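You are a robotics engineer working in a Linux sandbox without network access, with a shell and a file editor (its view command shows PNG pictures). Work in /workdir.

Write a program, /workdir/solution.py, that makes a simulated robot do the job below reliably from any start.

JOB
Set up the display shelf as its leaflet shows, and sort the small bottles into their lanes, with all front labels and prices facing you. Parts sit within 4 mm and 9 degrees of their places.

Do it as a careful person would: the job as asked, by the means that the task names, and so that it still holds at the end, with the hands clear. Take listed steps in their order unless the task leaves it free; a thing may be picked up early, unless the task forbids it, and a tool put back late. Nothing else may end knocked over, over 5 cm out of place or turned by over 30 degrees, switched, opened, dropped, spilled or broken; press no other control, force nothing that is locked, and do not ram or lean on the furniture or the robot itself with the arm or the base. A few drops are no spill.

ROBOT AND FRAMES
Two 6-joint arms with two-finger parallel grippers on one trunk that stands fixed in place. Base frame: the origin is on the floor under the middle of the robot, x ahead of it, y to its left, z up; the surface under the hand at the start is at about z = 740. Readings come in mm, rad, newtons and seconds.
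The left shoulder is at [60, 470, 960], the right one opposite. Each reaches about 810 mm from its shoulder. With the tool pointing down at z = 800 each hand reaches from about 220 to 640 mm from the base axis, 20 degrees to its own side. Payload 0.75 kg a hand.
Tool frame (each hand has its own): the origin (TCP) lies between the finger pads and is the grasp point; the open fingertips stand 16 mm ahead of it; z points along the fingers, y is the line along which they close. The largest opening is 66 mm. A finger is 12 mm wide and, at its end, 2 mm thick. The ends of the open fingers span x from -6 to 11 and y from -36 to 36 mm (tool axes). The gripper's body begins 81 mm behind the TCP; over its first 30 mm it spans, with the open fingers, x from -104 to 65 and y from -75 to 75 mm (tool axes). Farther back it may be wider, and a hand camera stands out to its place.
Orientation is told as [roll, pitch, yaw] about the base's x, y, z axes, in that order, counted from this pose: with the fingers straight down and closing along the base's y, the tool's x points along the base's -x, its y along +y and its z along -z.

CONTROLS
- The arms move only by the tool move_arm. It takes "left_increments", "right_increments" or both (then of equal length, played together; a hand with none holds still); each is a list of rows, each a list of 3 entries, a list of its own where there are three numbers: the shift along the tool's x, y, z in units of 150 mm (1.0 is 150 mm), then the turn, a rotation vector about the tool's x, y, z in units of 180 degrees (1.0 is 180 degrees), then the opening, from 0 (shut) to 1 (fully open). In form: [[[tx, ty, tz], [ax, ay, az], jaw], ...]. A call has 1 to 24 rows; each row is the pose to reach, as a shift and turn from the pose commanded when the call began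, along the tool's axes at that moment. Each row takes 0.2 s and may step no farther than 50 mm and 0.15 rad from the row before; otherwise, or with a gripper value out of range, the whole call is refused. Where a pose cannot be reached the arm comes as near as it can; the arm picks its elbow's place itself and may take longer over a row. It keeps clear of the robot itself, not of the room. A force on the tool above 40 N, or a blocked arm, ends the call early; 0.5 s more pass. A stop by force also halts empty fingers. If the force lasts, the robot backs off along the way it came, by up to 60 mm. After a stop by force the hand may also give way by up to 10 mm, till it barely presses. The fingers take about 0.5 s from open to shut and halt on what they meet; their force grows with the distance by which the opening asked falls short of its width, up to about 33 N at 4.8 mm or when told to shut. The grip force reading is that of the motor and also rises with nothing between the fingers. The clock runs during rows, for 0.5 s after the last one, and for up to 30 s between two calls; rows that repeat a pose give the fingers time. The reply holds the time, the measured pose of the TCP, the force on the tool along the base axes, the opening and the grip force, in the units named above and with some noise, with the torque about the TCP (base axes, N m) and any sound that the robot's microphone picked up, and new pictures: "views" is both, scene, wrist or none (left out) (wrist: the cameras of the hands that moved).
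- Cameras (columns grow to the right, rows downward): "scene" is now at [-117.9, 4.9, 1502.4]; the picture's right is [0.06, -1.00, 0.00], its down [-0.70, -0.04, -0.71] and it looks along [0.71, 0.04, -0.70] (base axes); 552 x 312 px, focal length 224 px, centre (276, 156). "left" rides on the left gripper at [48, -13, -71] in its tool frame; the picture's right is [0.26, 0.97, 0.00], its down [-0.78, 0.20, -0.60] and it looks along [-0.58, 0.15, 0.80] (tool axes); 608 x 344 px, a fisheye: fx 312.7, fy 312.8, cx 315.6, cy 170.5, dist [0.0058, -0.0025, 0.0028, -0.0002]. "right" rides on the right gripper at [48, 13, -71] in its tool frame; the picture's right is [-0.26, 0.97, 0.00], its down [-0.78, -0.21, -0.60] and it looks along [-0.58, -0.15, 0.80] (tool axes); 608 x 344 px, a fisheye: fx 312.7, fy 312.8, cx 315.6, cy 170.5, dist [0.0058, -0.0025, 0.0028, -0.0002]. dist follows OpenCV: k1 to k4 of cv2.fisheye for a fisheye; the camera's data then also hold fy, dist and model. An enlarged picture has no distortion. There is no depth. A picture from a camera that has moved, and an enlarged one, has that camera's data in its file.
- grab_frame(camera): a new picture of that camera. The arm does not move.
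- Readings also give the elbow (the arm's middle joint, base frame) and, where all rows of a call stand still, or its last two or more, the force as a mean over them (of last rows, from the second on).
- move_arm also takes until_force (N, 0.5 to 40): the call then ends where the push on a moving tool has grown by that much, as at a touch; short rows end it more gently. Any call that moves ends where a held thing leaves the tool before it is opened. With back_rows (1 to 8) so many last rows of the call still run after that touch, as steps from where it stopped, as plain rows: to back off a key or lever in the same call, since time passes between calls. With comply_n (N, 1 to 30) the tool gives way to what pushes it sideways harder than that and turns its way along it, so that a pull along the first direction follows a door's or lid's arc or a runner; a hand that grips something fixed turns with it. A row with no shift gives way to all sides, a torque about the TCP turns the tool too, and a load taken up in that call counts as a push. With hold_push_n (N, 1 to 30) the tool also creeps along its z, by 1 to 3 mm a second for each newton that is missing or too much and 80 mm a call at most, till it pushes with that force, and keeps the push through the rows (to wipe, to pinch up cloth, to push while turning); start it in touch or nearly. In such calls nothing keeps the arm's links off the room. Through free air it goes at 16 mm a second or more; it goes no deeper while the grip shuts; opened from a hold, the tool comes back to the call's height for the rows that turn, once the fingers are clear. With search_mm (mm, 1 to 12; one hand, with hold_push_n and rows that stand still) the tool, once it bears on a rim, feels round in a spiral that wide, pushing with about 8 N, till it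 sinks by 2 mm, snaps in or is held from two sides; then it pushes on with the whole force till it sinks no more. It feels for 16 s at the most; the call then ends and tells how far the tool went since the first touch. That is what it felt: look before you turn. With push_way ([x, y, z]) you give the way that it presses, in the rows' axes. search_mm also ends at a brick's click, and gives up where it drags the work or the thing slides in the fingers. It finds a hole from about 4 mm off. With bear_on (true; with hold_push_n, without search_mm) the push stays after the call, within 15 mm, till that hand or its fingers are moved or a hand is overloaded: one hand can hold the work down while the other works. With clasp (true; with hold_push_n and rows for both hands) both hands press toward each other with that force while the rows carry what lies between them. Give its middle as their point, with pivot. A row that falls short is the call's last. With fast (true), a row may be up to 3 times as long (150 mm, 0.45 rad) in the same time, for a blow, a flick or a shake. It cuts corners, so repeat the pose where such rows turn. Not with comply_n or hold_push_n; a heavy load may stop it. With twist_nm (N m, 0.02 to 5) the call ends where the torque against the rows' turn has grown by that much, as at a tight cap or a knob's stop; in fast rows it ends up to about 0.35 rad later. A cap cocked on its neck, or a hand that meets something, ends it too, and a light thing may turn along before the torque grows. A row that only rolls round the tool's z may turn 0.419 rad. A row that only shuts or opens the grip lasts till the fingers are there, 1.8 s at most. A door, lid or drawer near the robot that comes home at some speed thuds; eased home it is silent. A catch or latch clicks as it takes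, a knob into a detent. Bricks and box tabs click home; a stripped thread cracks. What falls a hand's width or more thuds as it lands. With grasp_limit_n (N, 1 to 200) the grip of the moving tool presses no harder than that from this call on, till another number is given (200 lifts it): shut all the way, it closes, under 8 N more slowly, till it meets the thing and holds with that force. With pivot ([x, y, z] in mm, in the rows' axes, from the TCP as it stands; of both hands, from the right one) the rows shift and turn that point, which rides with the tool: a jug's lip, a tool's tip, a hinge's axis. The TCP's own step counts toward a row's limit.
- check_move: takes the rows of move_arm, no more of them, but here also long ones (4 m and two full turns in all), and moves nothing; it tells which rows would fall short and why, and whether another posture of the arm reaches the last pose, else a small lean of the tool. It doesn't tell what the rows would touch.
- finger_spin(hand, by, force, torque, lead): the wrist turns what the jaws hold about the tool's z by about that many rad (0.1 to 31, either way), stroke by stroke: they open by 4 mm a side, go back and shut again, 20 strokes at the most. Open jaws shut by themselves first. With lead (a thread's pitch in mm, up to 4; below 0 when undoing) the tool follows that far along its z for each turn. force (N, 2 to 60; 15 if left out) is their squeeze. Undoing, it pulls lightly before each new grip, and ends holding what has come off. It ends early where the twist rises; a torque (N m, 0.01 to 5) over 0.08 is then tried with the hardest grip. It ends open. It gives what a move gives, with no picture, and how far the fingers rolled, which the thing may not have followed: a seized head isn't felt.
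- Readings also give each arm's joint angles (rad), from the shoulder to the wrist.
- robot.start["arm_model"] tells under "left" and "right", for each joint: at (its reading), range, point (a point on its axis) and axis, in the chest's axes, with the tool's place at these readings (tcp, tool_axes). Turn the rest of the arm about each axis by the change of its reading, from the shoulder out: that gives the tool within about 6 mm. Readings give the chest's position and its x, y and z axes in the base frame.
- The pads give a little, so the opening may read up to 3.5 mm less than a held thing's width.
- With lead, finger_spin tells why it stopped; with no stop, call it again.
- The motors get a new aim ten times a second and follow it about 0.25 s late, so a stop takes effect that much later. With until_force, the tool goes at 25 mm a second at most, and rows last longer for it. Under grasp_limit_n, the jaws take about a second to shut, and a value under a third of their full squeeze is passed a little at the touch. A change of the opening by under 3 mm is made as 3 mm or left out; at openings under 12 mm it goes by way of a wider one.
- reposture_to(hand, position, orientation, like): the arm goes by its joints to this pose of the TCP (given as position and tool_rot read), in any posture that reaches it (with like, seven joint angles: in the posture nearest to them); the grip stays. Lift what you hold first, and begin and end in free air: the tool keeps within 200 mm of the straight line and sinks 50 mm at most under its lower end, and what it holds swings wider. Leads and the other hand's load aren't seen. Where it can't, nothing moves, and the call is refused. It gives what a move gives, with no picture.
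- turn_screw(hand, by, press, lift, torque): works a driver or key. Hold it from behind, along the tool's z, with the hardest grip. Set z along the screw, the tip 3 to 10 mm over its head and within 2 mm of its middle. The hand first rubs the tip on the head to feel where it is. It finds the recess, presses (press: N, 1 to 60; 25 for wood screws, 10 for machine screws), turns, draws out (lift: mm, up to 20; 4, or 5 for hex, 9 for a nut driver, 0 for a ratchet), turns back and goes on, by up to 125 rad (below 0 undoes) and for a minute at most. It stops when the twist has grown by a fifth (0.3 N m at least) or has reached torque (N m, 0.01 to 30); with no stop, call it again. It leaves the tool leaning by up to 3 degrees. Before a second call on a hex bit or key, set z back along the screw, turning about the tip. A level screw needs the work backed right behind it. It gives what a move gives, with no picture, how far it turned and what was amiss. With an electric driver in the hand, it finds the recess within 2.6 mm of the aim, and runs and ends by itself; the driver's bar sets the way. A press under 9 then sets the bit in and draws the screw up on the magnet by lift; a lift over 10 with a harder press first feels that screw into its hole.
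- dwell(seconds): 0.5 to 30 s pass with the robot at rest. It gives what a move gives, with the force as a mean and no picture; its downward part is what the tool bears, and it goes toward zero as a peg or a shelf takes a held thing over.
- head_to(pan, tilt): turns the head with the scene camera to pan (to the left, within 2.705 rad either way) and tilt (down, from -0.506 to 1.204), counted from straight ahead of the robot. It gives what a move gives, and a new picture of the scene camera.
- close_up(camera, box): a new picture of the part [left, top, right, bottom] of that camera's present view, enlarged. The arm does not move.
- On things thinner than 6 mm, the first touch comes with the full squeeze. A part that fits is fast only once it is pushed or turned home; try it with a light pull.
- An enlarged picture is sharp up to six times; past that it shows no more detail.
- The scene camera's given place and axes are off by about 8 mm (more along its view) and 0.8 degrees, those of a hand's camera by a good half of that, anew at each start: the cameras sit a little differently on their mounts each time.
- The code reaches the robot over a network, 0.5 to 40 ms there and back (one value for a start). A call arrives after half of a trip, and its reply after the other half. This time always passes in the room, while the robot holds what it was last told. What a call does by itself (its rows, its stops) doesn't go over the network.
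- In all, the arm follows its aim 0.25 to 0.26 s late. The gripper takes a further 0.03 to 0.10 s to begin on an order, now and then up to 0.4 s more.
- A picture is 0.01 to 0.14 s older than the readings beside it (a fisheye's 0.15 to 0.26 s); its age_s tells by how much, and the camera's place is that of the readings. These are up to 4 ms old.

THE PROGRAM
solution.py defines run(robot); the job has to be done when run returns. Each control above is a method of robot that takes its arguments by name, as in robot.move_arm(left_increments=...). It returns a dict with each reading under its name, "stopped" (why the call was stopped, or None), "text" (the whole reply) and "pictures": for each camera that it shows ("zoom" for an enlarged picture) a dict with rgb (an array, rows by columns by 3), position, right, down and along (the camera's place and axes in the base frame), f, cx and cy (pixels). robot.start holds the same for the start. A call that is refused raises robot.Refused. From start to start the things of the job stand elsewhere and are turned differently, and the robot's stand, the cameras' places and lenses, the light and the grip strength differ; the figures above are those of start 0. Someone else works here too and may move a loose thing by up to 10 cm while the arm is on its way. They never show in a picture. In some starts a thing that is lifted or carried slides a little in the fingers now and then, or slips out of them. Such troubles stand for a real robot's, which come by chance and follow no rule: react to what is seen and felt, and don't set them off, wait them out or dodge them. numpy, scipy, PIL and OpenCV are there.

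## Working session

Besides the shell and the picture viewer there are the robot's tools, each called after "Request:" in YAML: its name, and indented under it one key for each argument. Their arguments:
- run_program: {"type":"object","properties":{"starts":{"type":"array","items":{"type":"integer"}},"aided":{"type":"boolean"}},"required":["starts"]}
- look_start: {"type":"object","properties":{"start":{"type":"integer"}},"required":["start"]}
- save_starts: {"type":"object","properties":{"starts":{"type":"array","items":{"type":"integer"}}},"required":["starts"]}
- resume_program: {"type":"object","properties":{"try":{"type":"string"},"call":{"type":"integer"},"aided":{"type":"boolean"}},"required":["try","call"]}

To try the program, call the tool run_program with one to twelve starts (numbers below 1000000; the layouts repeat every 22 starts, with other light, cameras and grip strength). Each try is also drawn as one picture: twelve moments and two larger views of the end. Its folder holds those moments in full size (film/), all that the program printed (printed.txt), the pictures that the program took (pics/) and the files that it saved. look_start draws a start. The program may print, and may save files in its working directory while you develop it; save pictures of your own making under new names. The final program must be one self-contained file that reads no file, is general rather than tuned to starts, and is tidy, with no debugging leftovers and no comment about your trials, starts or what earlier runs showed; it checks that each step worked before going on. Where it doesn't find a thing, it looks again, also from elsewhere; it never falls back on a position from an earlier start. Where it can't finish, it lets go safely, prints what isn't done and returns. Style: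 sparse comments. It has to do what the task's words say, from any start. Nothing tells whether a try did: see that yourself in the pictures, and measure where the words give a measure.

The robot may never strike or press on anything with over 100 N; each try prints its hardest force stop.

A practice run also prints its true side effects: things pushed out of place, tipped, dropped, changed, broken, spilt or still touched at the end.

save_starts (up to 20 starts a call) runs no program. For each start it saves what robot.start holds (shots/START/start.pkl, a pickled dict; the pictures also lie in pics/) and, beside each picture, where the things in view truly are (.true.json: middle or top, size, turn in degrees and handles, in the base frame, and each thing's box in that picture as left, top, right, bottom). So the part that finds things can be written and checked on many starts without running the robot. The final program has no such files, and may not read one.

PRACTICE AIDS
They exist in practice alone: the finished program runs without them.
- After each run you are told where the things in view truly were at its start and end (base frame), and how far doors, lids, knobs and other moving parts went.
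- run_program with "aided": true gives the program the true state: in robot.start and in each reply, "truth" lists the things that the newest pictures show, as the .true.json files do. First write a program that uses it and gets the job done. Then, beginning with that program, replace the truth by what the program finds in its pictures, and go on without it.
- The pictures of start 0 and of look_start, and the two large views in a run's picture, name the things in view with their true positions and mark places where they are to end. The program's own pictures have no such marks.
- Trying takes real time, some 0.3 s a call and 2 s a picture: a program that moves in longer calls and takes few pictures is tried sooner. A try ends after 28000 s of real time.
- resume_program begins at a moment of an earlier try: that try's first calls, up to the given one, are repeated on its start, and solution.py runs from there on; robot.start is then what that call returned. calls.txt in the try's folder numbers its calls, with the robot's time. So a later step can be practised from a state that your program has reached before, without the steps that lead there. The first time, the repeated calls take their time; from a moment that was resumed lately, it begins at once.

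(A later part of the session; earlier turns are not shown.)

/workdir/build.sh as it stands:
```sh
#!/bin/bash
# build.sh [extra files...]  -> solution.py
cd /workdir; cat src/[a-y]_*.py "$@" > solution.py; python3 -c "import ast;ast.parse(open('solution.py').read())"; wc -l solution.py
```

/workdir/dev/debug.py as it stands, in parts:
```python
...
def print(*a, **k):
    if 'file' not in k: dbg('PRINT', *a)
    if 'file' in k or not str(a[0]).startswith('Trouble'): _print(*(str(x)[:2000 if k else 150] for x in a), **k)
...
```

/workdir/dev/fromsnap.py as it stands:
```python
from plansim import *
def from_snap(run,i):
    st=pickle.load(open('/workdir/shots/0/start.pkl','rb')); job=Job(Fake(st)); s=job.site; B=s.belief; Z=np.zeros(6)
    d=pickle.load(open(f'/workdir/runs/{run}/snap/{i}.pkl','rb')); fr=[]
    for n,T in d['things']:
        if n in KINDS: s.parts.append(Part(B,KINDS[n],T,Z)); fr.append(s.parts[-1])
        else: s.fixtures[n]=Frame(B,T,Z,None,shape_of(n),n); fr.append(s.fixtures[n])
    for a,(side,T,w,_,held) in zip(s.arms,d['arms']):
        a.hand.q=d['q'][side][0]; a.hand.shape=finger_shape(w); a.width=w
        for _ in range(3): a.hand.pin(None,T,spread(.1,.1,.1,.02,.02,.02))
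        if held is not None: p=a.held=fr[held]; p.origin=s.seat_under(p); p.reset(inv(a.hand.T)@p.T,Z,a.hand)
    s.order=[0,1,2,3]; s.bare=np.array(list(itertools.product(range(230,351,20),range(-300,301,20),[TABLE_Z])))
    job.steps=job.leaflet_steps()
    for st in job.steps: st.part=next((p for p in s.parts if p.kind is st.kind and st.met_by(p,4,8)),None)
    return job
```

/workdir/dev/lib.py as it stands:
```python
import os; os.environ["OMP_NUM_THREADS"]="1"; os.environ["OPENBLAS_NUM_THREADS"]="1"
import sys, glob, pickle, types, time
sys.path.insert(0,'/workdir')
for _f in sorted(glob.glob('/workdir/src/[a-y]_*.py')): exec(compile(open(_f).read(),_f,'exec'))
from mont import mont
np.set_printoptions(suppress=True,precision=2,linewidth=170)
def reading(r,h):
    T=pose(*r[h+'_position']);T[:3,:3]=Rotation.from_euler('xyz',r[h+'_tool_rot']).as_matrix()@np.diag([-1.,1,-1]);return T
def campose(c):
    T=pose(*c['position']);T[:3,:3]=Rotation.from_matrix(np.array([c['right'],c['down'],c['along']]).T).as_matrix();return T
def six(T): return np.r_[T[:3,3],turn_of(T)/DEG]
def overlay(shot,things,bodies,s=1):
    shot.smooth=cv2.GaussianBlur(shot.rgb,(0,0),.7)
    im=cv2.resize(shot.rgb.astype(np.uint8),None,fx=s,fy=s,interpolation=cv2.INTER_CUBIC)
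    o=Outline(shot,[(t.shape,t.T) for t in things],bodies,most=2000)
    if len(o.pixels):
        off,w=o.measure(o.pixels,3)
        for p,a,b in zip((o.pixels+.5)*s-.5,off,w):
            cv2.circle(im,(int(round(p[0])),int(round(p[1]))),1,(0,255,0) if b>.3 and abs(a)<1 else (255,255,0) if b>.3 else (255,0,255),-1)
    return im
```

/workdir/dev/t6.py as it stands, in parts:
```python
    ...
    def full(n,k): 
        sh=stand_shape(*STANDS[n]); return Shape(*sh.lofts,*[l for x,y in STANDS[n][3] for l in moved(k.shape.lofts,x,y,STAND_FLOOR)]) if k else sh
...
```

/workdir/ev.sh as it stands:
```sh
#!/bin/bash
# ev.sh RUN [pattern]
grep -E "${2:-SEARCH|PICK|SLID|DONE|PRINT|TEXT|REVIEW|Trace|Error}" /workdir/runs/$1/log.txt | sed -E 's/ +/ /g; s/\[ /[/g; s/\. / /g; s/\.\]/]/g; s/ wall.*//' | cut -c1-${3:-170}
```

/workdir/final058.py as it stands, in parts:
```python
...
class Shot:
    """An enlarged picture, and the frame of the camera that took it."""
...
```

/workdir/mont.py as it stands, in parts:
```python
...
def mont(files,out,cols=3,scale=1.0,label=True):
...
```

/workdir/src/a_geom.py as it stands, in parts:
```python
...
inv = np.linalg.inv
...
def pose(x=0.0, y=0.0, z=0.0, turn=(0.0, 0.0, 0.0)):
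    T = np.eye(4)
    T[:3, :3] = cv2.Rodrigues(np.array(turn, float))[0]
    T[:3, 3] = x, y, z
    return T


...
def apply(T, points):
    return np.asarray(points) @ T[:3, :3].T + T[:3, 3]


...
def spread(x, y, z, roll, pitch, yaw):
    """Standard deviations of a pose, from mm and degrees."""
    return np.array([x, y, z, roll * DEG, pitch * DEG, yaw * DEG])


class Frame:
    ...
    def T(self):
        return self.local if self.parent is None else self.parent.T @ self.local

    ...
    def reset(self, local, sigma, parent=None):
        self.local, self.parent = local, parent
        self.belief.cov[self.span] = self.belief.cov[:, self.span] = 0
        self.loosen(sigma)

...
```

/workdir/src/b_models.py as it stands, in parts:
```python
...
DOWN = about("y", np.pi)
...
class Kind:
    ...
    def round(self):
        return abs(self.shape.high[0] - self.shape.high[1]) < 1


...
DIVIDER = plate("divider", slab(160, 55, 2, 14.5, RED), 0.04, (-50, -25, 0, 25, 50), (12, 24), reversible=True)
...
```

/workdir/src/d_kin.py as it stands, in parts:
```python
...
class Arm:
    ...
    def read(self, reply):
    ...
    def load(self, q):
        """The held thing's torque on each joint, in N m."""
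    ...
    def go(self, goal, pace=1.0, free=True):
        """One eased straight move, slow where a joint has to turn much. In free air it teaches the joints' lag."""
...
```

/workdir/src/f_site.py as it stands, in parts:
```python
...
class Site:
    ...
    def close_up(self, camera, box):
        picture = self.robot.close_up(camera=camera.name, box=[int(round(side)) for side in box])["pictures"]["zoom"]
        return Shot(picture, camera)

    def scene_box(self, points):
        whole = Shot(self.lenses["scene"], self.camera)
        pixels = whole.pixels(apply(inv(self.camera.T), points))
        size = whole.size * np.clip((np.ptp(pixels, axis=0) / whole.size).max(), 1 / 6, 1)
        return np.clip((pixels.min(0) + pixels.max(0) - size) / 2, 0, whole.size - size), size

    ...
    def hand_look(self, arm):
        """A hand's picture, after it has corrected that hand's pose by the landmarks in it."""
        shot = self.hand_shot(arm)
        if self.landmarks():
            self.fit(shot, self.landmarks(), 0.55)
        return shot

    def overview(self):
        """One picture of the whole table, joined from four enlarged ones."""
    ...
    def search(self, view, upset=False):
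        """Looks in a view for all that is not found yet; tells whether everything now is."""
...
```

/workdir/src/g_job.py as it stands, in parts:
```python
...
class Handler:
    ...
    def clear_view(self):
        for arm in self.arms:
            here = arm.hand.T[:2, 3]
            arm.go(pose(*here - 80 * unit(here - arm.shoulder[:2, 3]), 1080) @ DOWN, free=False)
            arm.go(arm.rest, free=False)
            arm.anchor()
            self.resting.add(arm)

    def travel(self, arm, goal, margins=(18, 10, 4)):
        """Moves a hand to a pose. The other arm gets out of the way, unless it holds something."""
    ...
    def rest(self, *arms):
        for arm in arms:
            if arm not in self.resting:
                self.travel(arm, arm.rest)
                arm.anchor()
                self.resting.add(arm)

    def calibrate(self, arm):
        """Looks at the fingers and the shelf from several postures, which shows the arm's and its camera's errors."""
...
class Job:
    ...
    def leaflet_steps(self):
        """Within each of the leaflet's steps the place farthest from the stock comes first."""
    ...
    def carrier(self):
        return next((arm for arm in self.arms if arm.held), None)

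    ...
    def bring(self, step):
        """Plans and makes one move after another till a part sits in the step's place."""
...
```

```bash
cd /workdir; ./ev.sh 060_start18 "PICK|DRAG|DONE|PRINT|TEXT|Trace|Error" 190 | sed 's/ tool z.*\] at/ at/; s/PRINT //' > /tmp/e.txt; wc -l /tmp/e.txt; head -60 /tmp/e.txt; grep -c . /tmp/e.txt; grep RESULT /tmp/e.txt
```

```text
270 /tmp/e.txt
[64 79] PICK left divider [468 409 748 0 0 -27] at [0 49 39] room 0.45
[80 107] Tr DROP divider [515 199 830 0 -0 31]
[80 107] Trouble: dropped.
[96 117] Tr TRUTH [('lane divi', [488.0, 213.0, 777.0], -49.0, 105)]
[96 117] Tr FOUND [('divider', array([531., 225., 760., 35., -96., 21]))]
[96 117] PICK left floor cleaner [605 375 744 -0 -0 171] at [-2 4 169] room 0.32
[126 174] DONE floor cleaner [0.4 0.7 0.1 -0.1 0.1 0.2] est-true [-1.9 -9 -0.4] yaw -1 tilt 0/0
[126 174] Trouble: no divider can be brought right of lane 3.
[141 184] Tr TRUTH [('lane divi', [488.0, 213.0, 777.0], -49.0, 105)]
[141 184] Tr FOUND [('divider', array([531., 225., 761., 38., -96., 20]))]
[141 184] Trouble: no divider can be brought right of lane 3.
[152 184] Tr TRUTH [('lane divi', [488.0, 213.0, 777.0], -49.0, 105)]
[152 184] Tr FOUND [('divider', array([529., 222., 764., 34., -107., 19]))]
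[152 184] Trouble: no divider can be brought right of lane 3.
[163 184] Tr TRUTH [('lane divi', [488.0, 213.0, 777.0], -49.0, 105)]
[163 184] Tr FOUND [('divider', array([529., 222., 764., 33., -108., 19]))]
[163 184] Trouble: no divider can be brought right of lane 3.
[174 184] Tr TRUTH [('lane divi', [488.0, 213.0, 777.0], -49.0, 105)]
[174 184] Tr FOUND [('divider', array([529., 222., 764., 34., -107., 19]))]
[174 184] Trouble: no divider can be brought right of lane 3.
[185 184] Tr TRUTH [('lane divi', [488.0, 213.0, 777.0], -49.0, 105)]
[185 184] Tr FOUND [('divider', array([521., 219., 774., 45., -124., 12]))]
[185 184] Trouble: no divider can be brought right of lane 3.
[196 184] Tr TRUTH [('lane divi', [488.0, 213.0, 777.0], -49.0, 105)]
[196 184] Tr FOUND [('divider', array([529., 222., 764., 34., -107., 19]))]
[196 184] Trouble: no divider can be brought right of lane 3.
[196 184] Tr RESULT FAILED the divider does not get right of lane 3
[196 184] PICK left divider [440 424 748 -0 -0 -27] at [0 -26 39] room 0.47
[206 290] Tr DROP divider [441 425 807 -1 -0 -27]
[206 290] Trouble: dropped.
[216 300] PICK left divider [440 422 752 -2 -3 -27] at [0 23 39] room 0.47
[254 345] DONE divider [-0.2 0.3 -0 0 -0 0.1] est-true [-1 -12.2 1.1] yaw -1 tilt 0/0
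[254 345] Tr RESULT ok divider
[254 345] PICK left divider [410 440 748 -0 -1 -27] at [0 25 39] room 0.45
[270 367] Tr DROP divider [437 386 812 -1 0 -5]
[270 367] Trouble: dropped.
[286 378] Tr TRUTH [('lane divi', [454.0, 436.0, 762.0], -120.0, 90), ('lane divi', [488.0, 213.0, 777.0], -49.0, 105)]
[286 378] Tr FOUND []
[286 378] PICK left divider [409 439 748 -0 -0 -27] at [0 4 38] room 0.39
[295 394] Trouble: the fingers missed the divider.
[307 398] Tr TRUTH [('lane divi', [454.0, 436.0, 762.0], -120.0, 90), ('lane divi', [488.0, 213.0, 777.0], -49.0, 105)]
[307 398] Tr FOUND []
[307 398] PICK left divider [409 439 748 -0 -0 -27] at [0 -4 38] room 0.39
[311 406] PICK left divider [407 443 748 -1 -6 -26] at [0 56 36] room 0.46
[321 424] Trouble: the fingers missed the divider.
[333 429] Tr TRUTH [('lane divi', [454.0, 436.0, 762.0], -120.0, 90), ('lane divi', [488.0, 213.0, 777.0], -49.0, 105)]
[333 429] Tr FOUND []
[333 429] PICK left divider [409 439 748 -0 -0 -27] at [0 -56 36] room 0.35
[341 444] Trouble: the fingers missed the divider.
[353 449] Tr TRUTH [('lane divi', [454.0, 436.0, 762.0], -120.0, 90), ('lane divi', [488.0, 213.0, 777.0], -49.0, 105)]
[353 449] Tr FOUND []
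[353 449] PICK left divider [409 440 748 -0 -0 -27] at [0 46 38] room 0.42
[357 457] Trouble: the divider is not where it was.
[371 463] Tr TRUTH [('lane divi', [454.0, 436.0, 762.0], -120.0, 90), ('lane divi', [488.0, 213.0, 777.0], -49.0, 105)]
[371 463] Tr FOUND [('divider', 'est-true [4.3 -9.9 2.1] yaw -3 tilt 90/90')]
[371 463] PICK FALLEN left divider [435 441 764 24 88 -26] at [-14 4 28] room 0.48
[383 496] PICK HANDOVER right [325 5 904 15 54 -28] [0 -57 34] [-12 4 28]
[423 548] DONE divider [1.1 1.5 -0.2 0 -0.6 0 ] est-true [0.3 -10.4 0.9] yaw -1 tilt 1/0
[423 548] PICK left divider [459 106 756 0 -1 -1] at [0 29 38] room 0.34
[596 725] Trouble: the divider does not go into its place.
270
[196 184] Tr RESULT FAILED the divider does not get right of lane 3
[254 345] Tr RESULT ok divider
[892 999] Tr RESULT FAILED the divider does not get right of lane 1
[1146 1248] Tr RESULT FAILED the toilet cleaner ticket does not get at lane 1
[2350 2732] Tr RESULT FAILED the bathroom cleaner ticket does not get at lane 2
[3900 4492] Tr RESULT FAILED the bleach ticket does not get at lane 3
[3900 4492] Tr RESULT ok floor cleaner ticket
```

```bash
cd /workdir; grep -v "TRUTH" /tmp/e.txt | awk -F'[][ ]' '$2>892 && $2<1800' | sed 's/Trouble: /T /; s/ cleaner//g' | cut -c1-130 | head -48; grep "TRUTH" /tmp/e.txt | awk -F'[][ ]' '$2>892' | sed "s/('lane divi[^)]*)//g" | awk '{k=$0; sub(/^[^ ]* [^ ]*/,"",k); if(k!=p)print; p=k}' | cut -c1-230 | head
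```

```text
[903 1014] PICK right toilet ticket [452 -248 748 1 0 11] at [0 -24 33] room 0.49
[916 1032] Tr DROP toilet ticket [438 -118 817 -0 -0 5]
[916 1032] T dropped.
[952 1043] Tr FOUND []
[954 1056] Tr FOUND []
[956 1064] Tr FOUND [('toilet cl', array([558., 215., 760., -66., -86., -52]))]
[956 1064] PICK left front guard [690 119 748 -0 4 2] at [-6 111 37] room 0.06
[1128 1231] T the front guard does not go into its place.
[1131 1232] T no toilet ticket can be brought at lane 1.
[1134 1236] T no toilet ticket can be brought at lane 1.
[1137 1238] T no toilet ticket can be brought at lane 1.
[1140 1242] T no toilet ticket can be brought at lane 1.
[1143 1245] T no toilet ticket can be brought at lane 1.
[1146 1248] T no toilet ticket can be brought at lane 1.
[1146 1248] Tr RESULT FAILED the toilet ticket does not get at lane 1
[1153 1264] PICK right bleach ticket [404 -257 748 0 -0 11] at [0 -22 42] room 0.50
[1166 1286] Tr DROP bleach ticket [430 -20 814 -1 0 -1]
[1166 1286] T dropped.
[1177 1301] PICK right floor ticket [436 -154 748 0 -1 10] at [0 -23 41] room 0.42
[1204 1334] DONE floor ticket [0.4 0.4 -0.1 -0 0.7 0.1] est-true [-4.9 -11.1 -0 ] yaw -1 tilt 1/0
[1204 1334] PICK right floor ticket [453 -248 748 -0 1 10] at [0 -22 42] room 0.45
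[1232 1364] DONE floor ticket [-0.5 -0.1 -0.1 0 0.4 -0.2] est-true [-3.9 -10.4 0 ] yaw 0 tilt 0/0
[1232 1364] PICK right floor ticket [435 -154 748 -0 0 10] at [0 -16 43] room 0.41
[1261 1401] DONE floor ticket [0.8 -0.3 -0 -0 0.2 0 ] est-true [-4.5 -10.9 0.1] yaw -1 tilt 0/0
[1261 1401] PICK right bleach ticket [431 -12 763 1 -19 -0] at [0 -24 33] room 0.31
[1272 1426] T the fingers missed the bleach ticket.
[1286 1435] Tr FOUND []
[1286 1435] PICK right floor ticket [453 -249 748 -0 0 10] at [0 -22 42] room 0.45
[1313 1469] DONE floor ticket [-0.3 -0.6 -0.1 0 0.8 -0 ] est-true [-4.4 -10.9 -0 ] yaw 0 tilt 1/0
[1313 1469] PICK right floor ticket [435 -155 748 -0 1 10] at [0 11 39] room 0.43
[1344 1504] DONE floor ticket [-0 0.6 -0.1 -0 0.6 -0.4] est-true [-5.3 -11.2 -0 ] yaw -0 tilt 1/0
[1344 1504] PICK right floor ticket [452 -248 748 -0 1 10] at [0 -14 42] room 0.45
[1375 1542] DONE floor ticket [1.2 0.3 -0 -0 0.4 -0.4] est-true [-4 -10.7 0.1] yaw -0 tilt 0/0
[1375 1542] PICK right floor ticket [437 -154 748 -0 0 10] at [0 14 42] room 0.33
[1406 1581] DONE floor ticket [-0.4 -0.2 -0.1 0 0.4 -0 ] est-true [-4.7 -11.1 0 ] yaw -1 tilt 0/0
[1406 1581] PICK right floor ticket [452 -249 748 -0 0 10] at [0 12 40] room 0.47
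[1435 1612] DONE floor ticket [0.8 0.7 -0.2 0 1 -0.2] est-true [-2.3 -10.4 -0.1] yaw -0 tilt 1/0
[1435 1612] PICK right floor ticket [436 -153 748 -0 1 10] at [0 -2 43] room 0.46
[1467 1652] DONE floor ticket [0.7 0.2 -0 -0 -0.5 -0.9] est-true [-4 -10.6 0.1] yaw -1 tilt 0/0
[1467 1652] PICK right floor ticket [453 -249 748 0 -0 9] at [0 22 42] room 0.43
[1495 1685] DONE floor ticket [0.6 0.3 -0 -0 1.8 0.1] est-true [-4 -10.8 0 ] yaw -1 tilt 2/0
[1495 1685] PICK right floor ticket [436 -154 748 -0 2 10] at [0 -25 38] room 0.46
[1521 1718] DONE floor ticket [0.5 0.7 0 -0 1 0 ] est-true [-6.7 -12 0.1] yaw 0 tilt 1/0
[1521 1718] T no bathroom ticket can be brought at lane 2.
[1528 1724] PICK right floor ticket [453 -248 748 -0 1 10] at [0 -0 43] room 0.48
[1556 1760] DONE floor ticket [2 0.8 0.1 -0 0.5 -0.2] est-true [-6.2 -12.1 0.2] yaw -0 tilt 1/0
[1556 1760] PICK right floor ticket [438 -153 748 -0 1 10] at [0 22 42] room 0.31
[1584 1790] DONE floor ticket [0.3 0.2 -0.1 0 0 0.1] est-true [-7.3 -12.5 0 ] yaw -1 tilt 0/0
[952 1043] Tr TRUTH [, , ('toilet cl', [492.0, -170.0, 742.0], -82.0, 90)]
[1286 1435] Tr TRUTH [, , ('toilet cl', [492.0, -170.0, 742.0], -82.0, 90), ('bleach ti', [
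[1638 1852] Tr TRUTH [, , ('toilet cl', [493.0, -169.0, 742.0], -81.0, 90), ('bleach ti', [
```

```bash
cd /workdir; ls runs/060_start18/snap | grep png | sed 's/.png//' | sort -n | awk '$1>10000 || ($1>84 && $1<100) || ($1>274 && $1<290)' | tr '\n' ' ' | cut -c1-600; cd dev; python3 snap.py 060_start18 0.85 93r 96 285r 286
```

```text
87 88 89 90 91 92 93 94 95 96 99 277 278 279 280 281 282 283 284 285 286 289 10011 10093 10138 10149 10160 10171 10182 10193 10284 10305 10331 10351 10367 10930 11284 11636 11659 
```

```bash
cd /workdir/dev; python3 snap.py 060_start18 0.7 10093r 10284r 11284r 96 286 89
```

```text
(no output)
```

View /workdir/m.png

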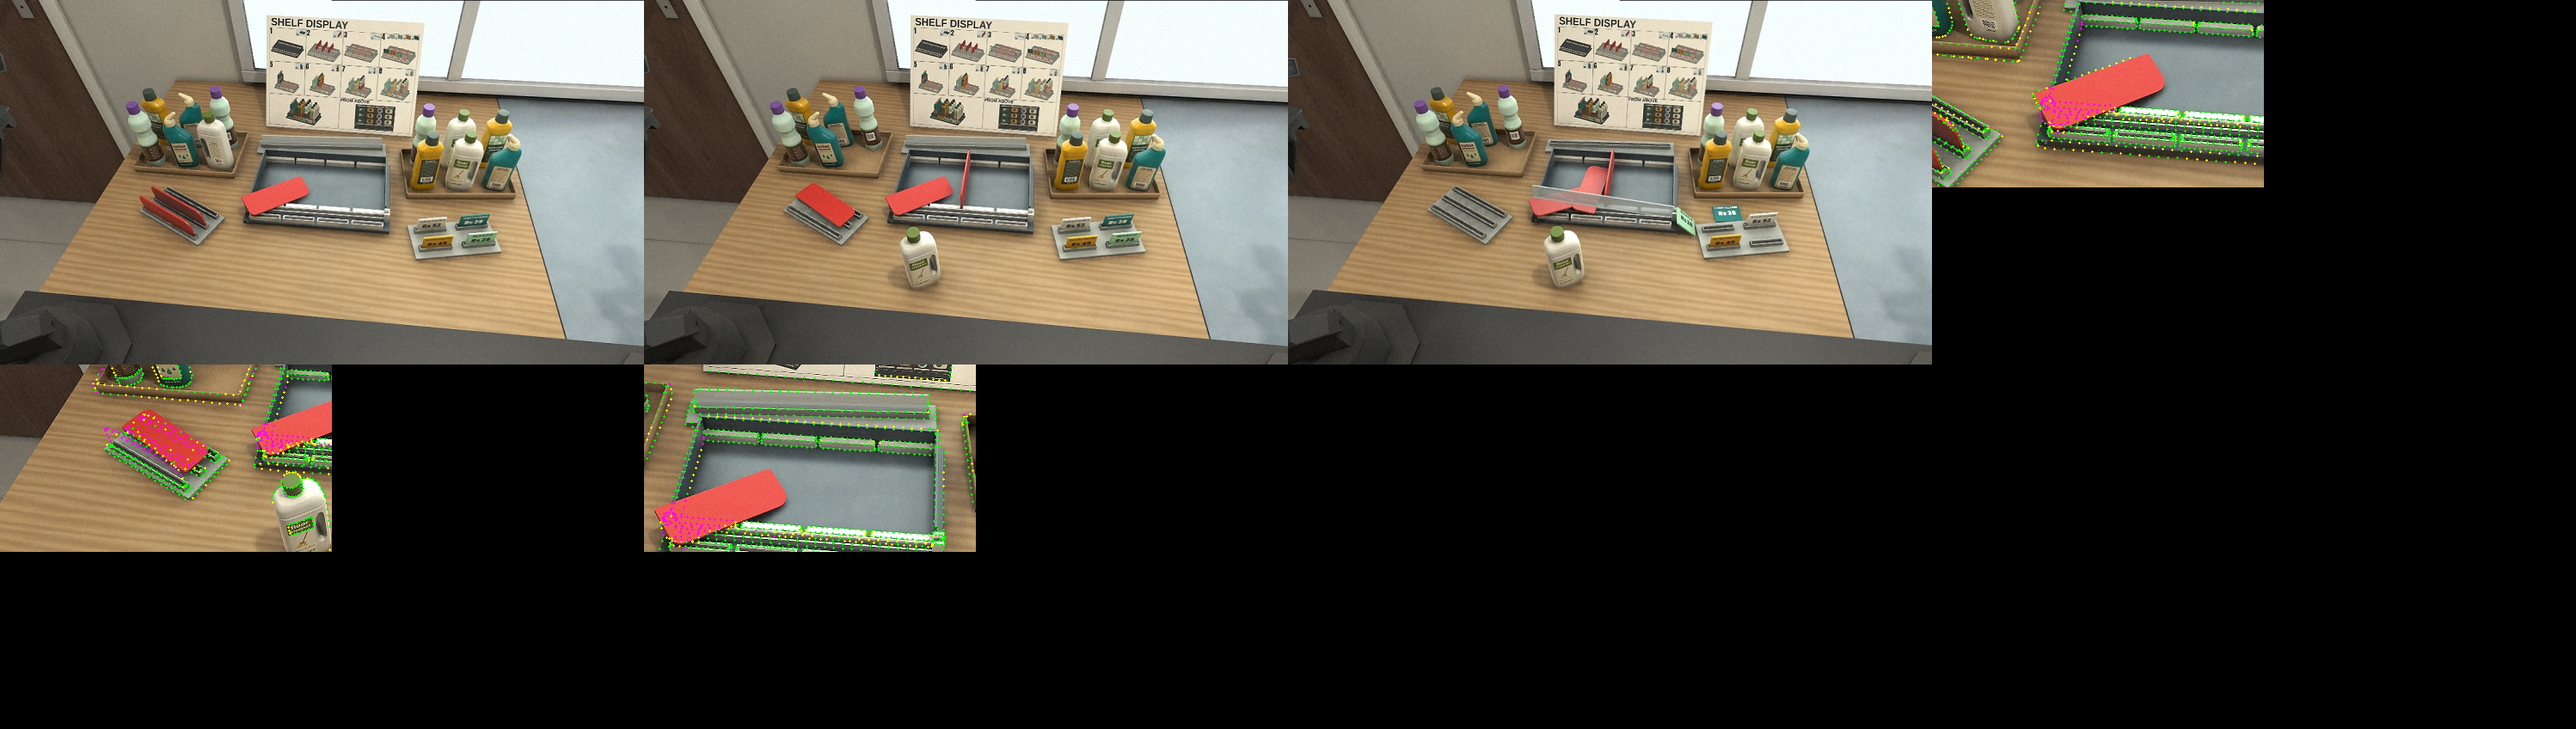

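```bash
cd /workdir; python3 - <<'EOF'
import glob,os,re,numpy as np
for r in sorted(glob.glob('runs/0[1-5]*')):
    if not os.path.exists(r+'/log.txt'): continue
    gos=[];name=None
    L=open(r+'/log.txt').read().split('\n')
    for i,l in enumerate(L):
        m=re.search(r'PICK (FALLEN )?\w+ ([a-z ]+)\[([^\]]*)\]',l)
        if m: name=m.group(2); p=np.array(m.group(3).split(),float)[:3]; gos=[]; tg=None
        if ' grip ' in l and name and tg is None: tg=float(l.split(']')[0].split()[1]); gos=[]
        m=re.search(r' go \w+ \[([^\]]*)\]',l)
        if m: gos.append(np.array(m.group(1).split(),float))
        if 'TEXT' in l and 'left the tool' in l and name and tg:
            t=float(l.split(']')[0].split()[1])
            print(r[5:],name[:8],'dt',t-tg,'legs',len(gos),re.search(r'row \d+',l).group(0),'last',(gos[-1]-gos[0]+(0,0,30)).round() if gos else '', end=' | ')
EOF
cat > dev/scatter.py <<'EOF'

def _scatter(job):
    site, h = job.site, job.handler
    h.clear_view(); site.search(site.overview())
    for arm in job.arms: h.calibrate(arm)
    job.steps = job.leaflet_steps(); rng = _T['rng']; lost = []
    for step in list(job.steps):
        if step.kind is DIVIDER and len(lost) == 2: continue
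        _T['left'] = int(rng.integers(4, 19))
        try: job.bring(step)
        except Trouble:
            arm = job.carrier()
            if not arm: continue
            p = arm.held; arm.held = None; site.parts.remove(p); lost.append((p.name, p.T))
            arm.robot.dwell(seconds=0.7); arm.go(pose(z=50) @ arm.hand.T, 0.5, free=False)
        job.steps.remove(step)
    h.rest(*job.arms); view = site.overview(); truth = _S['truth']
    corner, size = site.scene_box(np.array(list(itertools.product((280, 680), (-430, 620), (740, 800)))))
    tiles = [site.close_up(site.camera, np.r_[corner + (x, y), corner + (x + 92, y + 52)]) for x in np.arange(0, size[0] - 2, 90) for y in np.arange(10, size[1] - 30, 50)]
    out = dict(view=view.id, tiles=[t.id for t in tiles], truth=truth, lost=lost, hands=[], lens={k: v for k, v in site.lenses['scene'].items()})
    for arm, spot in zip(job.arms, (site.fixtures['divider stand'], site.fixtures['ticket stand'])):
        at = 0.7 * spot.T[:2, 3] + 0.3 * site.fixtures['shelf'].T[:2, 3]
        h.travel(arm, pose(*at, 950) @ DOWN); out['hands'].append(site.hand_look(arm).id)
    pickle.dump(out, open('scatter.pkl', 'wb'))
Job.run = _scatter
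EOF
./build.sh dev/debug.py dev/slipplate.py dev/scatter.py
```

```text
018_start145 bathroom dt 3.0 legs 0 row 7 last  | 018_start145 bleach  dt 21.0 legs 5 row 8 last [-160. -300.  168.] | 019_start168 toilet c dt 3.0 legs 0 row 8 last  | 019_start174 bleach  dt 2.0 legs 0 row 8 last  | 022_start165 bathroom dt 2.0 legs 0 row 8 last  | 022_start165 bathroom dt 2.0 legs 0 row 8 last  | 022_start177 bathroom dt 3.0 legs 0 row 8 last  | 022_start177 bathroom dt 3.0 legs 0 row 7 last  | 022_start177 bathroom dt 6.0 legs 1 row 7 last [ 0.  0. 30.] | 022_start181 floor cl dt 3.0 legs 0 row 8 last  | 022_start181 floor cl dt 5.0 legs 1 row 4 last [ 0.  0. 30.] | 023_start220 floor cl dt 3.0 legs 0 row 8 last  | 023_start223 toilet c dt 5.0 legs 1 row 6 last [ 0.  0. 30.] | 024_start3 toilet c dt 82.0 legs 21 row 9 last [-243. -183.  -98.] | 025_start14 bathroom dt 11.0 legs 2 row 4 last [-27.  14.  11.] | 027_start2 bathroom dt 2.0 legs 0 row 8 last  | 028_start1 bathroom dt 20.0 legs 4 row 1 last [  -3. -150.  145.] | 028_start5 toilet c dt 28.0 legs 7 row 4 last [159.  68. 159.] | 029_start8 bathroom dt 11.0 legs 2 row 8 last [-1. 34. 85.] | 029_start8 floor cl dt 5.0 legs 1 row 7 last [ 0.  0. 30.] | 030_start243 floor cl dt 2.0 legs 0 row 8 last  | 030_start243 floor cl dt 2.0 legs 0 row 8 last  | 035_start261 toilet c dt 3.0 legs 0 row 8 last  | 037_start265 bathroom dt 2.0 legs 0 row 7 last  | 051_start308 toilet c dt 3.0 legs 0 row 7 last  | 051_start308 floor cl dt 2.0 legs 0 row 7 last  | 051_start312 front gu dt 5.0 legs 1 row 4 last [ 0.  0. 30.] | 051_start320 toilet c dt 3.0 legs 0 row 7 last  | 051_start320 bleach  dt 5.0 legs 1 row 4 last [ 0.  0. 30.] | 2515 solution.py
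```

Request:
run_program:
  starts: [1,8,13,20]
  aided: true

```text
start 1: the program ran to its end; ended at 271 s after 200 calls; force stops 0; side effects: none; picture: runs/061_start1/film.png
truly, at the start (base frame, mm): lane divider middle [266.0, 258.0, 775.0], turned -91.0 degrees; lane divider middle [300.0, 258.0, 775.0], turned -91.0 degrees; lane divider middle [334.0, 257.0, 775.0], turned -91.0 degrees; front guard middle [644.0, 61.0, 768.0], turned -94.0 degrees; toilet cleaner ticket middle [410.0, -286.0, 771.0], turned -104.0 degrees; bathroom cleaner ticket middle [386.0, -181.0, 771.0], turned -104.0 degrees; bleach ticket middle [363.0, -274.0, 771.0], turned -104.0 degrees; floor cleaner ticket middle [433.0, -192.0, 771.0], turned -104.0 degrees; small bleach bottle middle [524.0, 525.0, 837.0], turned 49.0 degrees; small toilet cleaner bottle middle [523.0, 438.0, 829.0], turned -83.0 degrees; small floor cleaner bottle middle [523.0, 349.0, 829.0], turned 81.0 degrees; small bathroom cleaner bottle middle [602.0, 524.0, 829.0], turned -105.0 degrees; small toilet cleaner bottle middle [602.0, 435.0, 829.0], turned 104.0 degrees; small bleach bottle middle [601.0, 348.0, 837.0], turned -161.0 degrees; small bathroom cleaner bottle middle [547.0, -195.0, 829.0], turned 97.0 degrees; small floor cleaner bottle middle [548.0, -283.0, 829.0], turned -99.0 degrees
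truly, at the end (base frame, mm): lane divider middle [266.0, 259.0, 775.0], turned -91.0 degrees; lane divider middle [332.0, 225.0, 787.0], turned -107.0 degrees; lane divider middle [366.0, 208.0, 760.0], turned -91.0 degrees; front guard middle [644.0, 61.0, 768.0], turned -94.0 degrees; toilet cleaner ticket middle [426.0, -139.0, 756.0], turned -125.0 degrees; bathroom cleaner ticket middle [347.0, -62.0, 742.0], turned -88.0 degrees; bleach ticket middle [364.0, -274.0, 771.0], turned -104.0 degrees; floor cleaner ticket middle [383.0, -51.0, 779.0], turned -90.0 degrees; small bleach bottle middle [524.0, 525.0, 837.0], turned 49.0 degrees; small toilet cleaner bottle middle [523.0, 438.0, 829.0], turned -83.0 degrees; small floor cleaner bottle middle [523.0, 349.0, 829.0], turned 81.0 degrees; small bathroom cleaner bottle middle [602.0, 524.0, 829.0], turned -105.0 degrees; small toilet cleaner bottle middle [602.0, 435.0, 829.0], turned 104.0 degrees; small bleach bottle middle [601.0, 348.0, 837.0], turned -161.0 degrees; small bathroom cleaner bottle middle [547.0, -195.0, 829.0], turned 97.0 degrees; small floor cleaner bottle middle [548.0, -283.0, 829.0], turned -99.0 degrees
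Not done: the divider right of lane 1.

start 8: the program ran to its end; ended at 265 s after 188 calls; force stops 0; side effects: none; picture: runs/061_start8/film.png
truly, at the start (base frame, mm): lane divider middle [393.0, 337.0, 775.0], turned -87.0 degrees; lane divider middle [427.0, 339.0, 775.0], turned -87.0 degrees; lane divider middle [461.0, 342.0, 775.0], turned -87.0 degrees; front guard middle [633.0, 15.0, 768.0], turned -92.0 degrees; toilet cleaner ticket middle [315.0, -300.0, 771.0], turned -87.0 degrees; bathroom cleaner ticket middle [262.0, -207.0, 771.0], turned -87.0 degrees; bleach ticket middle [267.0, -303.0, 771.0], turned -87.0 degrees; floor cleaner ticket middle [310.0, -204.0, 771.0], turned -87.0 degrees; small bleach bottle middle [544.0, 442.0, 837.0], turned 48.0 degrees; small toilet cleaner bottle middle [541.0, 355.0, 829.0], turned -84.0 degrees; small floor cleaner bottle middle [538.0, 266.0, 829.0], turned 80.0 degrees; small bathroom cleaner bottle middle [621.0, 440.0, 829.0], turned -106.0 degrees; small toilet cleaner bottle middle [619.0, 351.0, 829.0], turned 103.0 degrees; small bleach bottle middle [616.0, 264.0, 837.0], turned -162.0 degrees; small bathroom cleaner bottle middle [539.0, -236.0, 829.0], turned 101.0 degrees; small floor cleaner bottle middle [546.0, -324.0, 829.0], turned -95.0 degrees
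truly, at the end (base frame, mm): lane divider middle [325.0, 264.0, 746.0], turned -123.0 degrees; lane divider middle [417.0, 287.0, 775.0], turned -87.0 degrees; lane divider middle [463.0, 341.0, 775.0], turned -87.0 degrees; front guard middle [633.0, 15.0, 768.0], turned -92.0 degrees; toilet cleaner ticket middle [363.0, -205.0, 742.0], turned -87.0 degrees; bathroom cleaner ticket middle [313.0, -73.0, 763.0], turned -91.0 degrees; bleach ticket middle [237.0, -273.0, 752.0], turned -87.0 degrees; floor cleaner ticket middle [345.0, -106.0, 742.0], turned -93.0 degrees; small bleach bottle middle [544.0, 442.0, 837.0], turned 48.0 degrees; small toilet cleaner bottle middle [541.0, 355.0, 829.0], turned -84.0 degrees; small floor cleaner bottle middle [538.0, 266.0, 829.0], turned 80.0 degrees; small bathroom cleaner bottle middle [621.0, 440.0, 829.0], turned -106.0 degrees; small toilet cleaner bottle middle [619.0, 351.0, 829.0], turned 103.0 degrees; small bleach bottle middle [616.0, 264.0, 837.0], turned -162.0 degrees; small bathroom cleaner bottle middle [539.0, -236.0, 829.0], turned 101.0 degrees; small floor cleaner bottle middle [546.0, -324.0, 829.0], turned -95.0 degrees
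Not done: the divider right of lane 1.

start 13: the program ran to its end; ended at 290 s after 202 calls; force stops 0; side effects: shelf divider1 is still touched; picture: runs/061_start13/film.png
truly, at the start (base frame, mm): lane divider middle [344.0, 363.0, 775.0], turned -107.0 degrees; lane divider middle [376.0, 353.0, 775.0], turned -107.0 degrees; lane divider middle [409.0, 343.0, 775.0], turned -107.0 degrees; front guard middle [639.0, 67.0, 768.0], turned -91.0 degrees; toilet cleaner ticket middle [405.0, -276.0, 771.0], turned -94.0 degrees; bathroom cleaner ticket middle [364.0, -177.0, 771.0], turned -94.0 degrees; bleach ticket middle [357.0, -273.0, 771.0], turned -94.0 degrees; floor cleaner ticket middle [411.0, -180.0, 771.0], turned -94.0 degrees; small bleach bottle middle [564.0, 493.0, 837.0], turned 47.0 degrees; small toilet cleaner bottle middle [559.0, 406.0, 829.0], turned -85.0 degrees; small floor cleaner bottle middle [553.0, 317.0, 829.0], turned 79.0 degrees; small bathroom cleaner bottle middle [642.0, 488.0, 829.0], turned -107.0 degrees; small toilet cleaner bottle middle [637.0, 399.0, 829.0], turned 102.0 degrees; small bleach bottle middle [631.0, 312.0, 837.0], turned -163.0 degrees; small bathroom cleaner bottle middle [519.0, -194.0, 829.0], turned 95.0 degrees; small floor cleaner bottle middle [517.0, -282.0, 829.0], turned -101.0 degrees
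truly, at the end (base frame, mm): lane divider middle [344.0, 363.0, 775.0], turned -107.0 degrees; lane divider middle [229.0, 536.0, 1059.0], turned 0.0 degrees; lane divider middle [404.0, 344.0, 775.0], turned -107.0 degrees; front guard middle [639.0, 67.0, 768.0], turned -91.0 degrees; toilet cleaner ticket middle [410.0, -131.0, 756.0], turned -90.0 degrees; bathroom cleaner ticket middle [341.0, -100.0, 751.0], turned -24.0 degrees; bleach ticket middle [300.0, -290.0, 742.0], turned -103.0 degrees; floor cleaner ticket middle [409.0, -209.0, 762.0], turned -47.0 degrees; small bleach bottle middle [564.0, 493.0, 837.0], turned 47.0 degrees; small toilet cleaner bottle middle [559.0, 406.0, 829.0], turned -85.0 degrees; small floor cleaner bottle middle [553.0, 317.0, 829.0], turned 79.0 degrees; small bathroom cleaner bottle middle [642.0, 488.0, 829.0], turned -107.0 degrees; small toilet cleaner bottle middle [637.0, 399.0, 829.0], turned 102.0 degrees; small bleach bottle middle [631.0, 312.0, 837.0], turned -163.0 degrees; small bathroom cleaner bottle middle [519.0, -194.0, 829.0], turned 95.0 degrees; small floor cleaner bottle middle [517.0, -282.0, 829.0], turned -101.0 degrees
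Not done: the divider right of lane 1.

start 20: the program ran to its end; ended at 253 s after 178 calls; force stops 1, the hardest at 51 N; side effects: none; picture: runs/061_start20/film.png
truly, at the start (base frame, mm): lane divider middle [316.0, 384.0, 775.0], turned -103.0 degrees; lane divider middle [349.0, 376.0, 775.0], turned -103.0 degrees; lane divider middle [382.0, 368.0, 775.0], turned -103.0 degrees; front guard middle [625.0, 83.0, 768.0], turned -90.0 degrees; toilet cleaner ticket middle [343.0, -304.0, 771.0], turned -117.0 degrees; bathroom cleaner ticket middle [344.0, -196.0, 771.0], turned -117.0 degrees; bleach ticket middle [300.0, -281.0, 771.0], turned -117.0 degrees; floor cleaner ticket middle [387.0, -218.0, 771.0], turned -117.0 degrees; small bleach bottle middle [517.0, 512.0, 837.0], turned 56.0 degrees; small toilet cleaner bottle middle [526.0, 426.0, 829.0], turned -76.0 degrees; small floor cleaner bottle middle [536.0, 337.0, 829.0], turned 88.0 degrees; small bathroom cleaner bottle middle [594.0, 520.0, 829.0], turned -98.0 degrees; small toilet cleaner bottle middle [605.0, 432.0, 829.0], turned 111.0 degrees; small bleach bottle middle [614.0, 345.0, 837.0], turned -154.0 degrees; small bathroom cleaner bottle middle [531.0, -189.0, 829.0], turned 93.0 degrees; small floor cleaner bottle middle [526.0, -277.0, 829.0], turned -103.0 degrees
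truly, at the end (base frame, mm): lane divider middle [311.0, 385.0, 775.0], turned -103.0 degrees; lane divider middle [331.0, 381.0, 775.0], turned -103.0 degrees; lane divider middle [382.0, 368.0, 775.0], turned -103.0 degrees; front guard middle [625.0, 83.0, 768.0], turned -90.0 degrees; toilet cleaner ticket middle [339.0, -274.0, 758.0], turned -118.0 degrees; bathroom cleaner ticket middle [341.0, -70.0, 742.0], turned -99.0 degrees; bleach ticket middle [297.0, -277.0, 777.0], turned -115.0 degrees; floor cleaner ticket middle [391.0, -220.0, 771.0], turned -118.0 degrees; small bleach bottle middle [517.0, 512.0, 837.0], turned 56.0 degrees; small toilet cleaner bottle middle [526.0, 426.0, 829.0], turned -76.0 degrees; small floor cleaner bottle middle [536.0, 337.0, 829.0], turned 88.0 degrees; small bathroom cleaner bottle middle [594.0, 520.0, 829.0], turned -98.0 degrees; small toilet cleaner bottle middle [605.0, 432.0, 829.0], turned 111.0 degrees; small bleach bottle middle [614.0, 345.0, 837.0], turned -154.0 degrees; small bathroom cleaner bottle middle [531.0, -189.0, 829.0], turned 93.0 degrees; small floor cleaner bottle middle [526.0, -277.0, 829.0], turned -103.0 degrees
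Not done: the divider right of lane 1, the floor cleaner ticket at lane 4.
```

```bash
cd /workdir; cd dev; cat > scat.py <<'EOF'
from fromsnap import *
def mosaic(run,ids):
    S=[load(run,i)[0] for i in ids]; f=S[0].f
    lo=np.min([-s.centre*f/s.f for s in S],0); hi=np.max([(s.size-s.centre)*f/s.f for s in S],0)
    size=(hi-lo).astype(int); J=np.full((size[1],size[0],3),np.nan,np.float32)
    for s in S:
        k=f/s.f; P=cv2.warpAffine(s.rgb,np.c_[np.eye(2)*k,-lo-s.centre*k],tuple(size),borderValue=3*[np.nan])
        both=np.isfinite(J+P); J=np.where(np.isnan(J),P*(J[both].sum()+1)/(P[both].sum()+1),J)
    return np.nan_to_num(J),f,-lo
def case(run):
    o=pickle.load(open(f'/workdir/runs/{run}/scatter.pkl','rb')); job=from_snap(run,o['view']); s=job.site
    v,d=load(run,o['view']); s.camera.reset(d['cam'],spread(.2,.2,.2,.02,.02,.02)); v.camera=s.camera; s.lenses['scene']=o['lens']
    J,f,c=mosaic(run,o['tiles']); L=o['lens']
    def close_up(cam,box):
        box=np.round(box); k=552/(box[2]-box[0]); F=L['f']*k; C=(np.array([L['cx'],L['cy']])-box[:2])*k
        r=F/f; src=cv2.GaussianBlur(J,(0,0),0.4/r) if r<.8 else J
        return Shot(dict(rgb=cv2.warpAffine(src,np.c_[np.eye(2)*r,C-.5-c*r],(552,312)),f=F,cx=C[0],cy=C[1]),cam)
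    s.close_up=close_up
    return job,v,o,(J,f,c)
if __name__=='__main__':
    ims=[]
    for run in sys.argv[1:]:
        job,v,o,(J,f,c)=case(run); print(run,J.shape,[(t['name'][:6],t['centre'],t['yaw'],t.get('tilt')) for t in o['truth'] if 'bottle' not in t['name'] and t.get('tilt',0)>2])
        for n in ('divider stand','ticket stand'):
            T=job.site.fixtures[n].T; p=apply(inv(v.camera.T),T[:3,3]*.85+.15*job.site.fixtures['shelf'].T[:3,3]); u=(p[:2]/p[2]*f+c)
            ims.append(cv2.getRectSubPix(J.astype(np.uint8),(480,330),tuple(map(float,u))))
    mont(ims,'/workdir/m.png',4)
EOF
python3 scat.py 061_start1 061_start8 061_start13 061_start20
```

```text
061_start1 (912, 1632, 3) [('lane d', [366.0, 208.0, 760.0], -91.0, 47), ('toilet', [426.0, -139.0, 756.0], -125.0, 82), ('bathro', [347.0, -62.0, 742.0], -88.0, 90)]
061_start8 (912, 2172, 3) [('lane d', [325.0, 264.0, 746.0], -123.0, 87), ('toilet', [363.0, -205.0, 742.0], -87.0, 90), ('bleach', [237.0, -273.0, 752.0], -87.0, 116), ('floor ', [345.0, -106.0, 742.0], -93.0, 90)]
061_start13 (912, 2172, 3) [('lane d', [228.0, 536.0, 1057.0], 1.0, 26), ('lane d', [404.0, 344.0, 775.0], -107.0, 12), ('toilet', [410.0, -131.0, 756.0], -90.0, 90), ('bathro', [341.0, -100.0, 751.0], -24.0, 85), ('bleach', [300.0, -290.0, 742.0], -103.0, 90), ('floor ', [409.0, -209.0, 762.0], -47.0, 90)]
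061_start20 (912, 2172, 3) [('lane d', [311.0, 385.0, 775.0], -103.0, 12), ('lane d', [331.0, 381.0, 775.0], -103.0, 49), ('toilet', [339.0, -274.0, 758.0], -118.0, 69), ('bathro', [341.0, -70.0, 742.0], -99.0, 90), ('bleach', [297.0, -277.0, 777.0], -115.0, 17), ('floor ', [391.0, -220.0, 771.0], -118.0, 12)]
```

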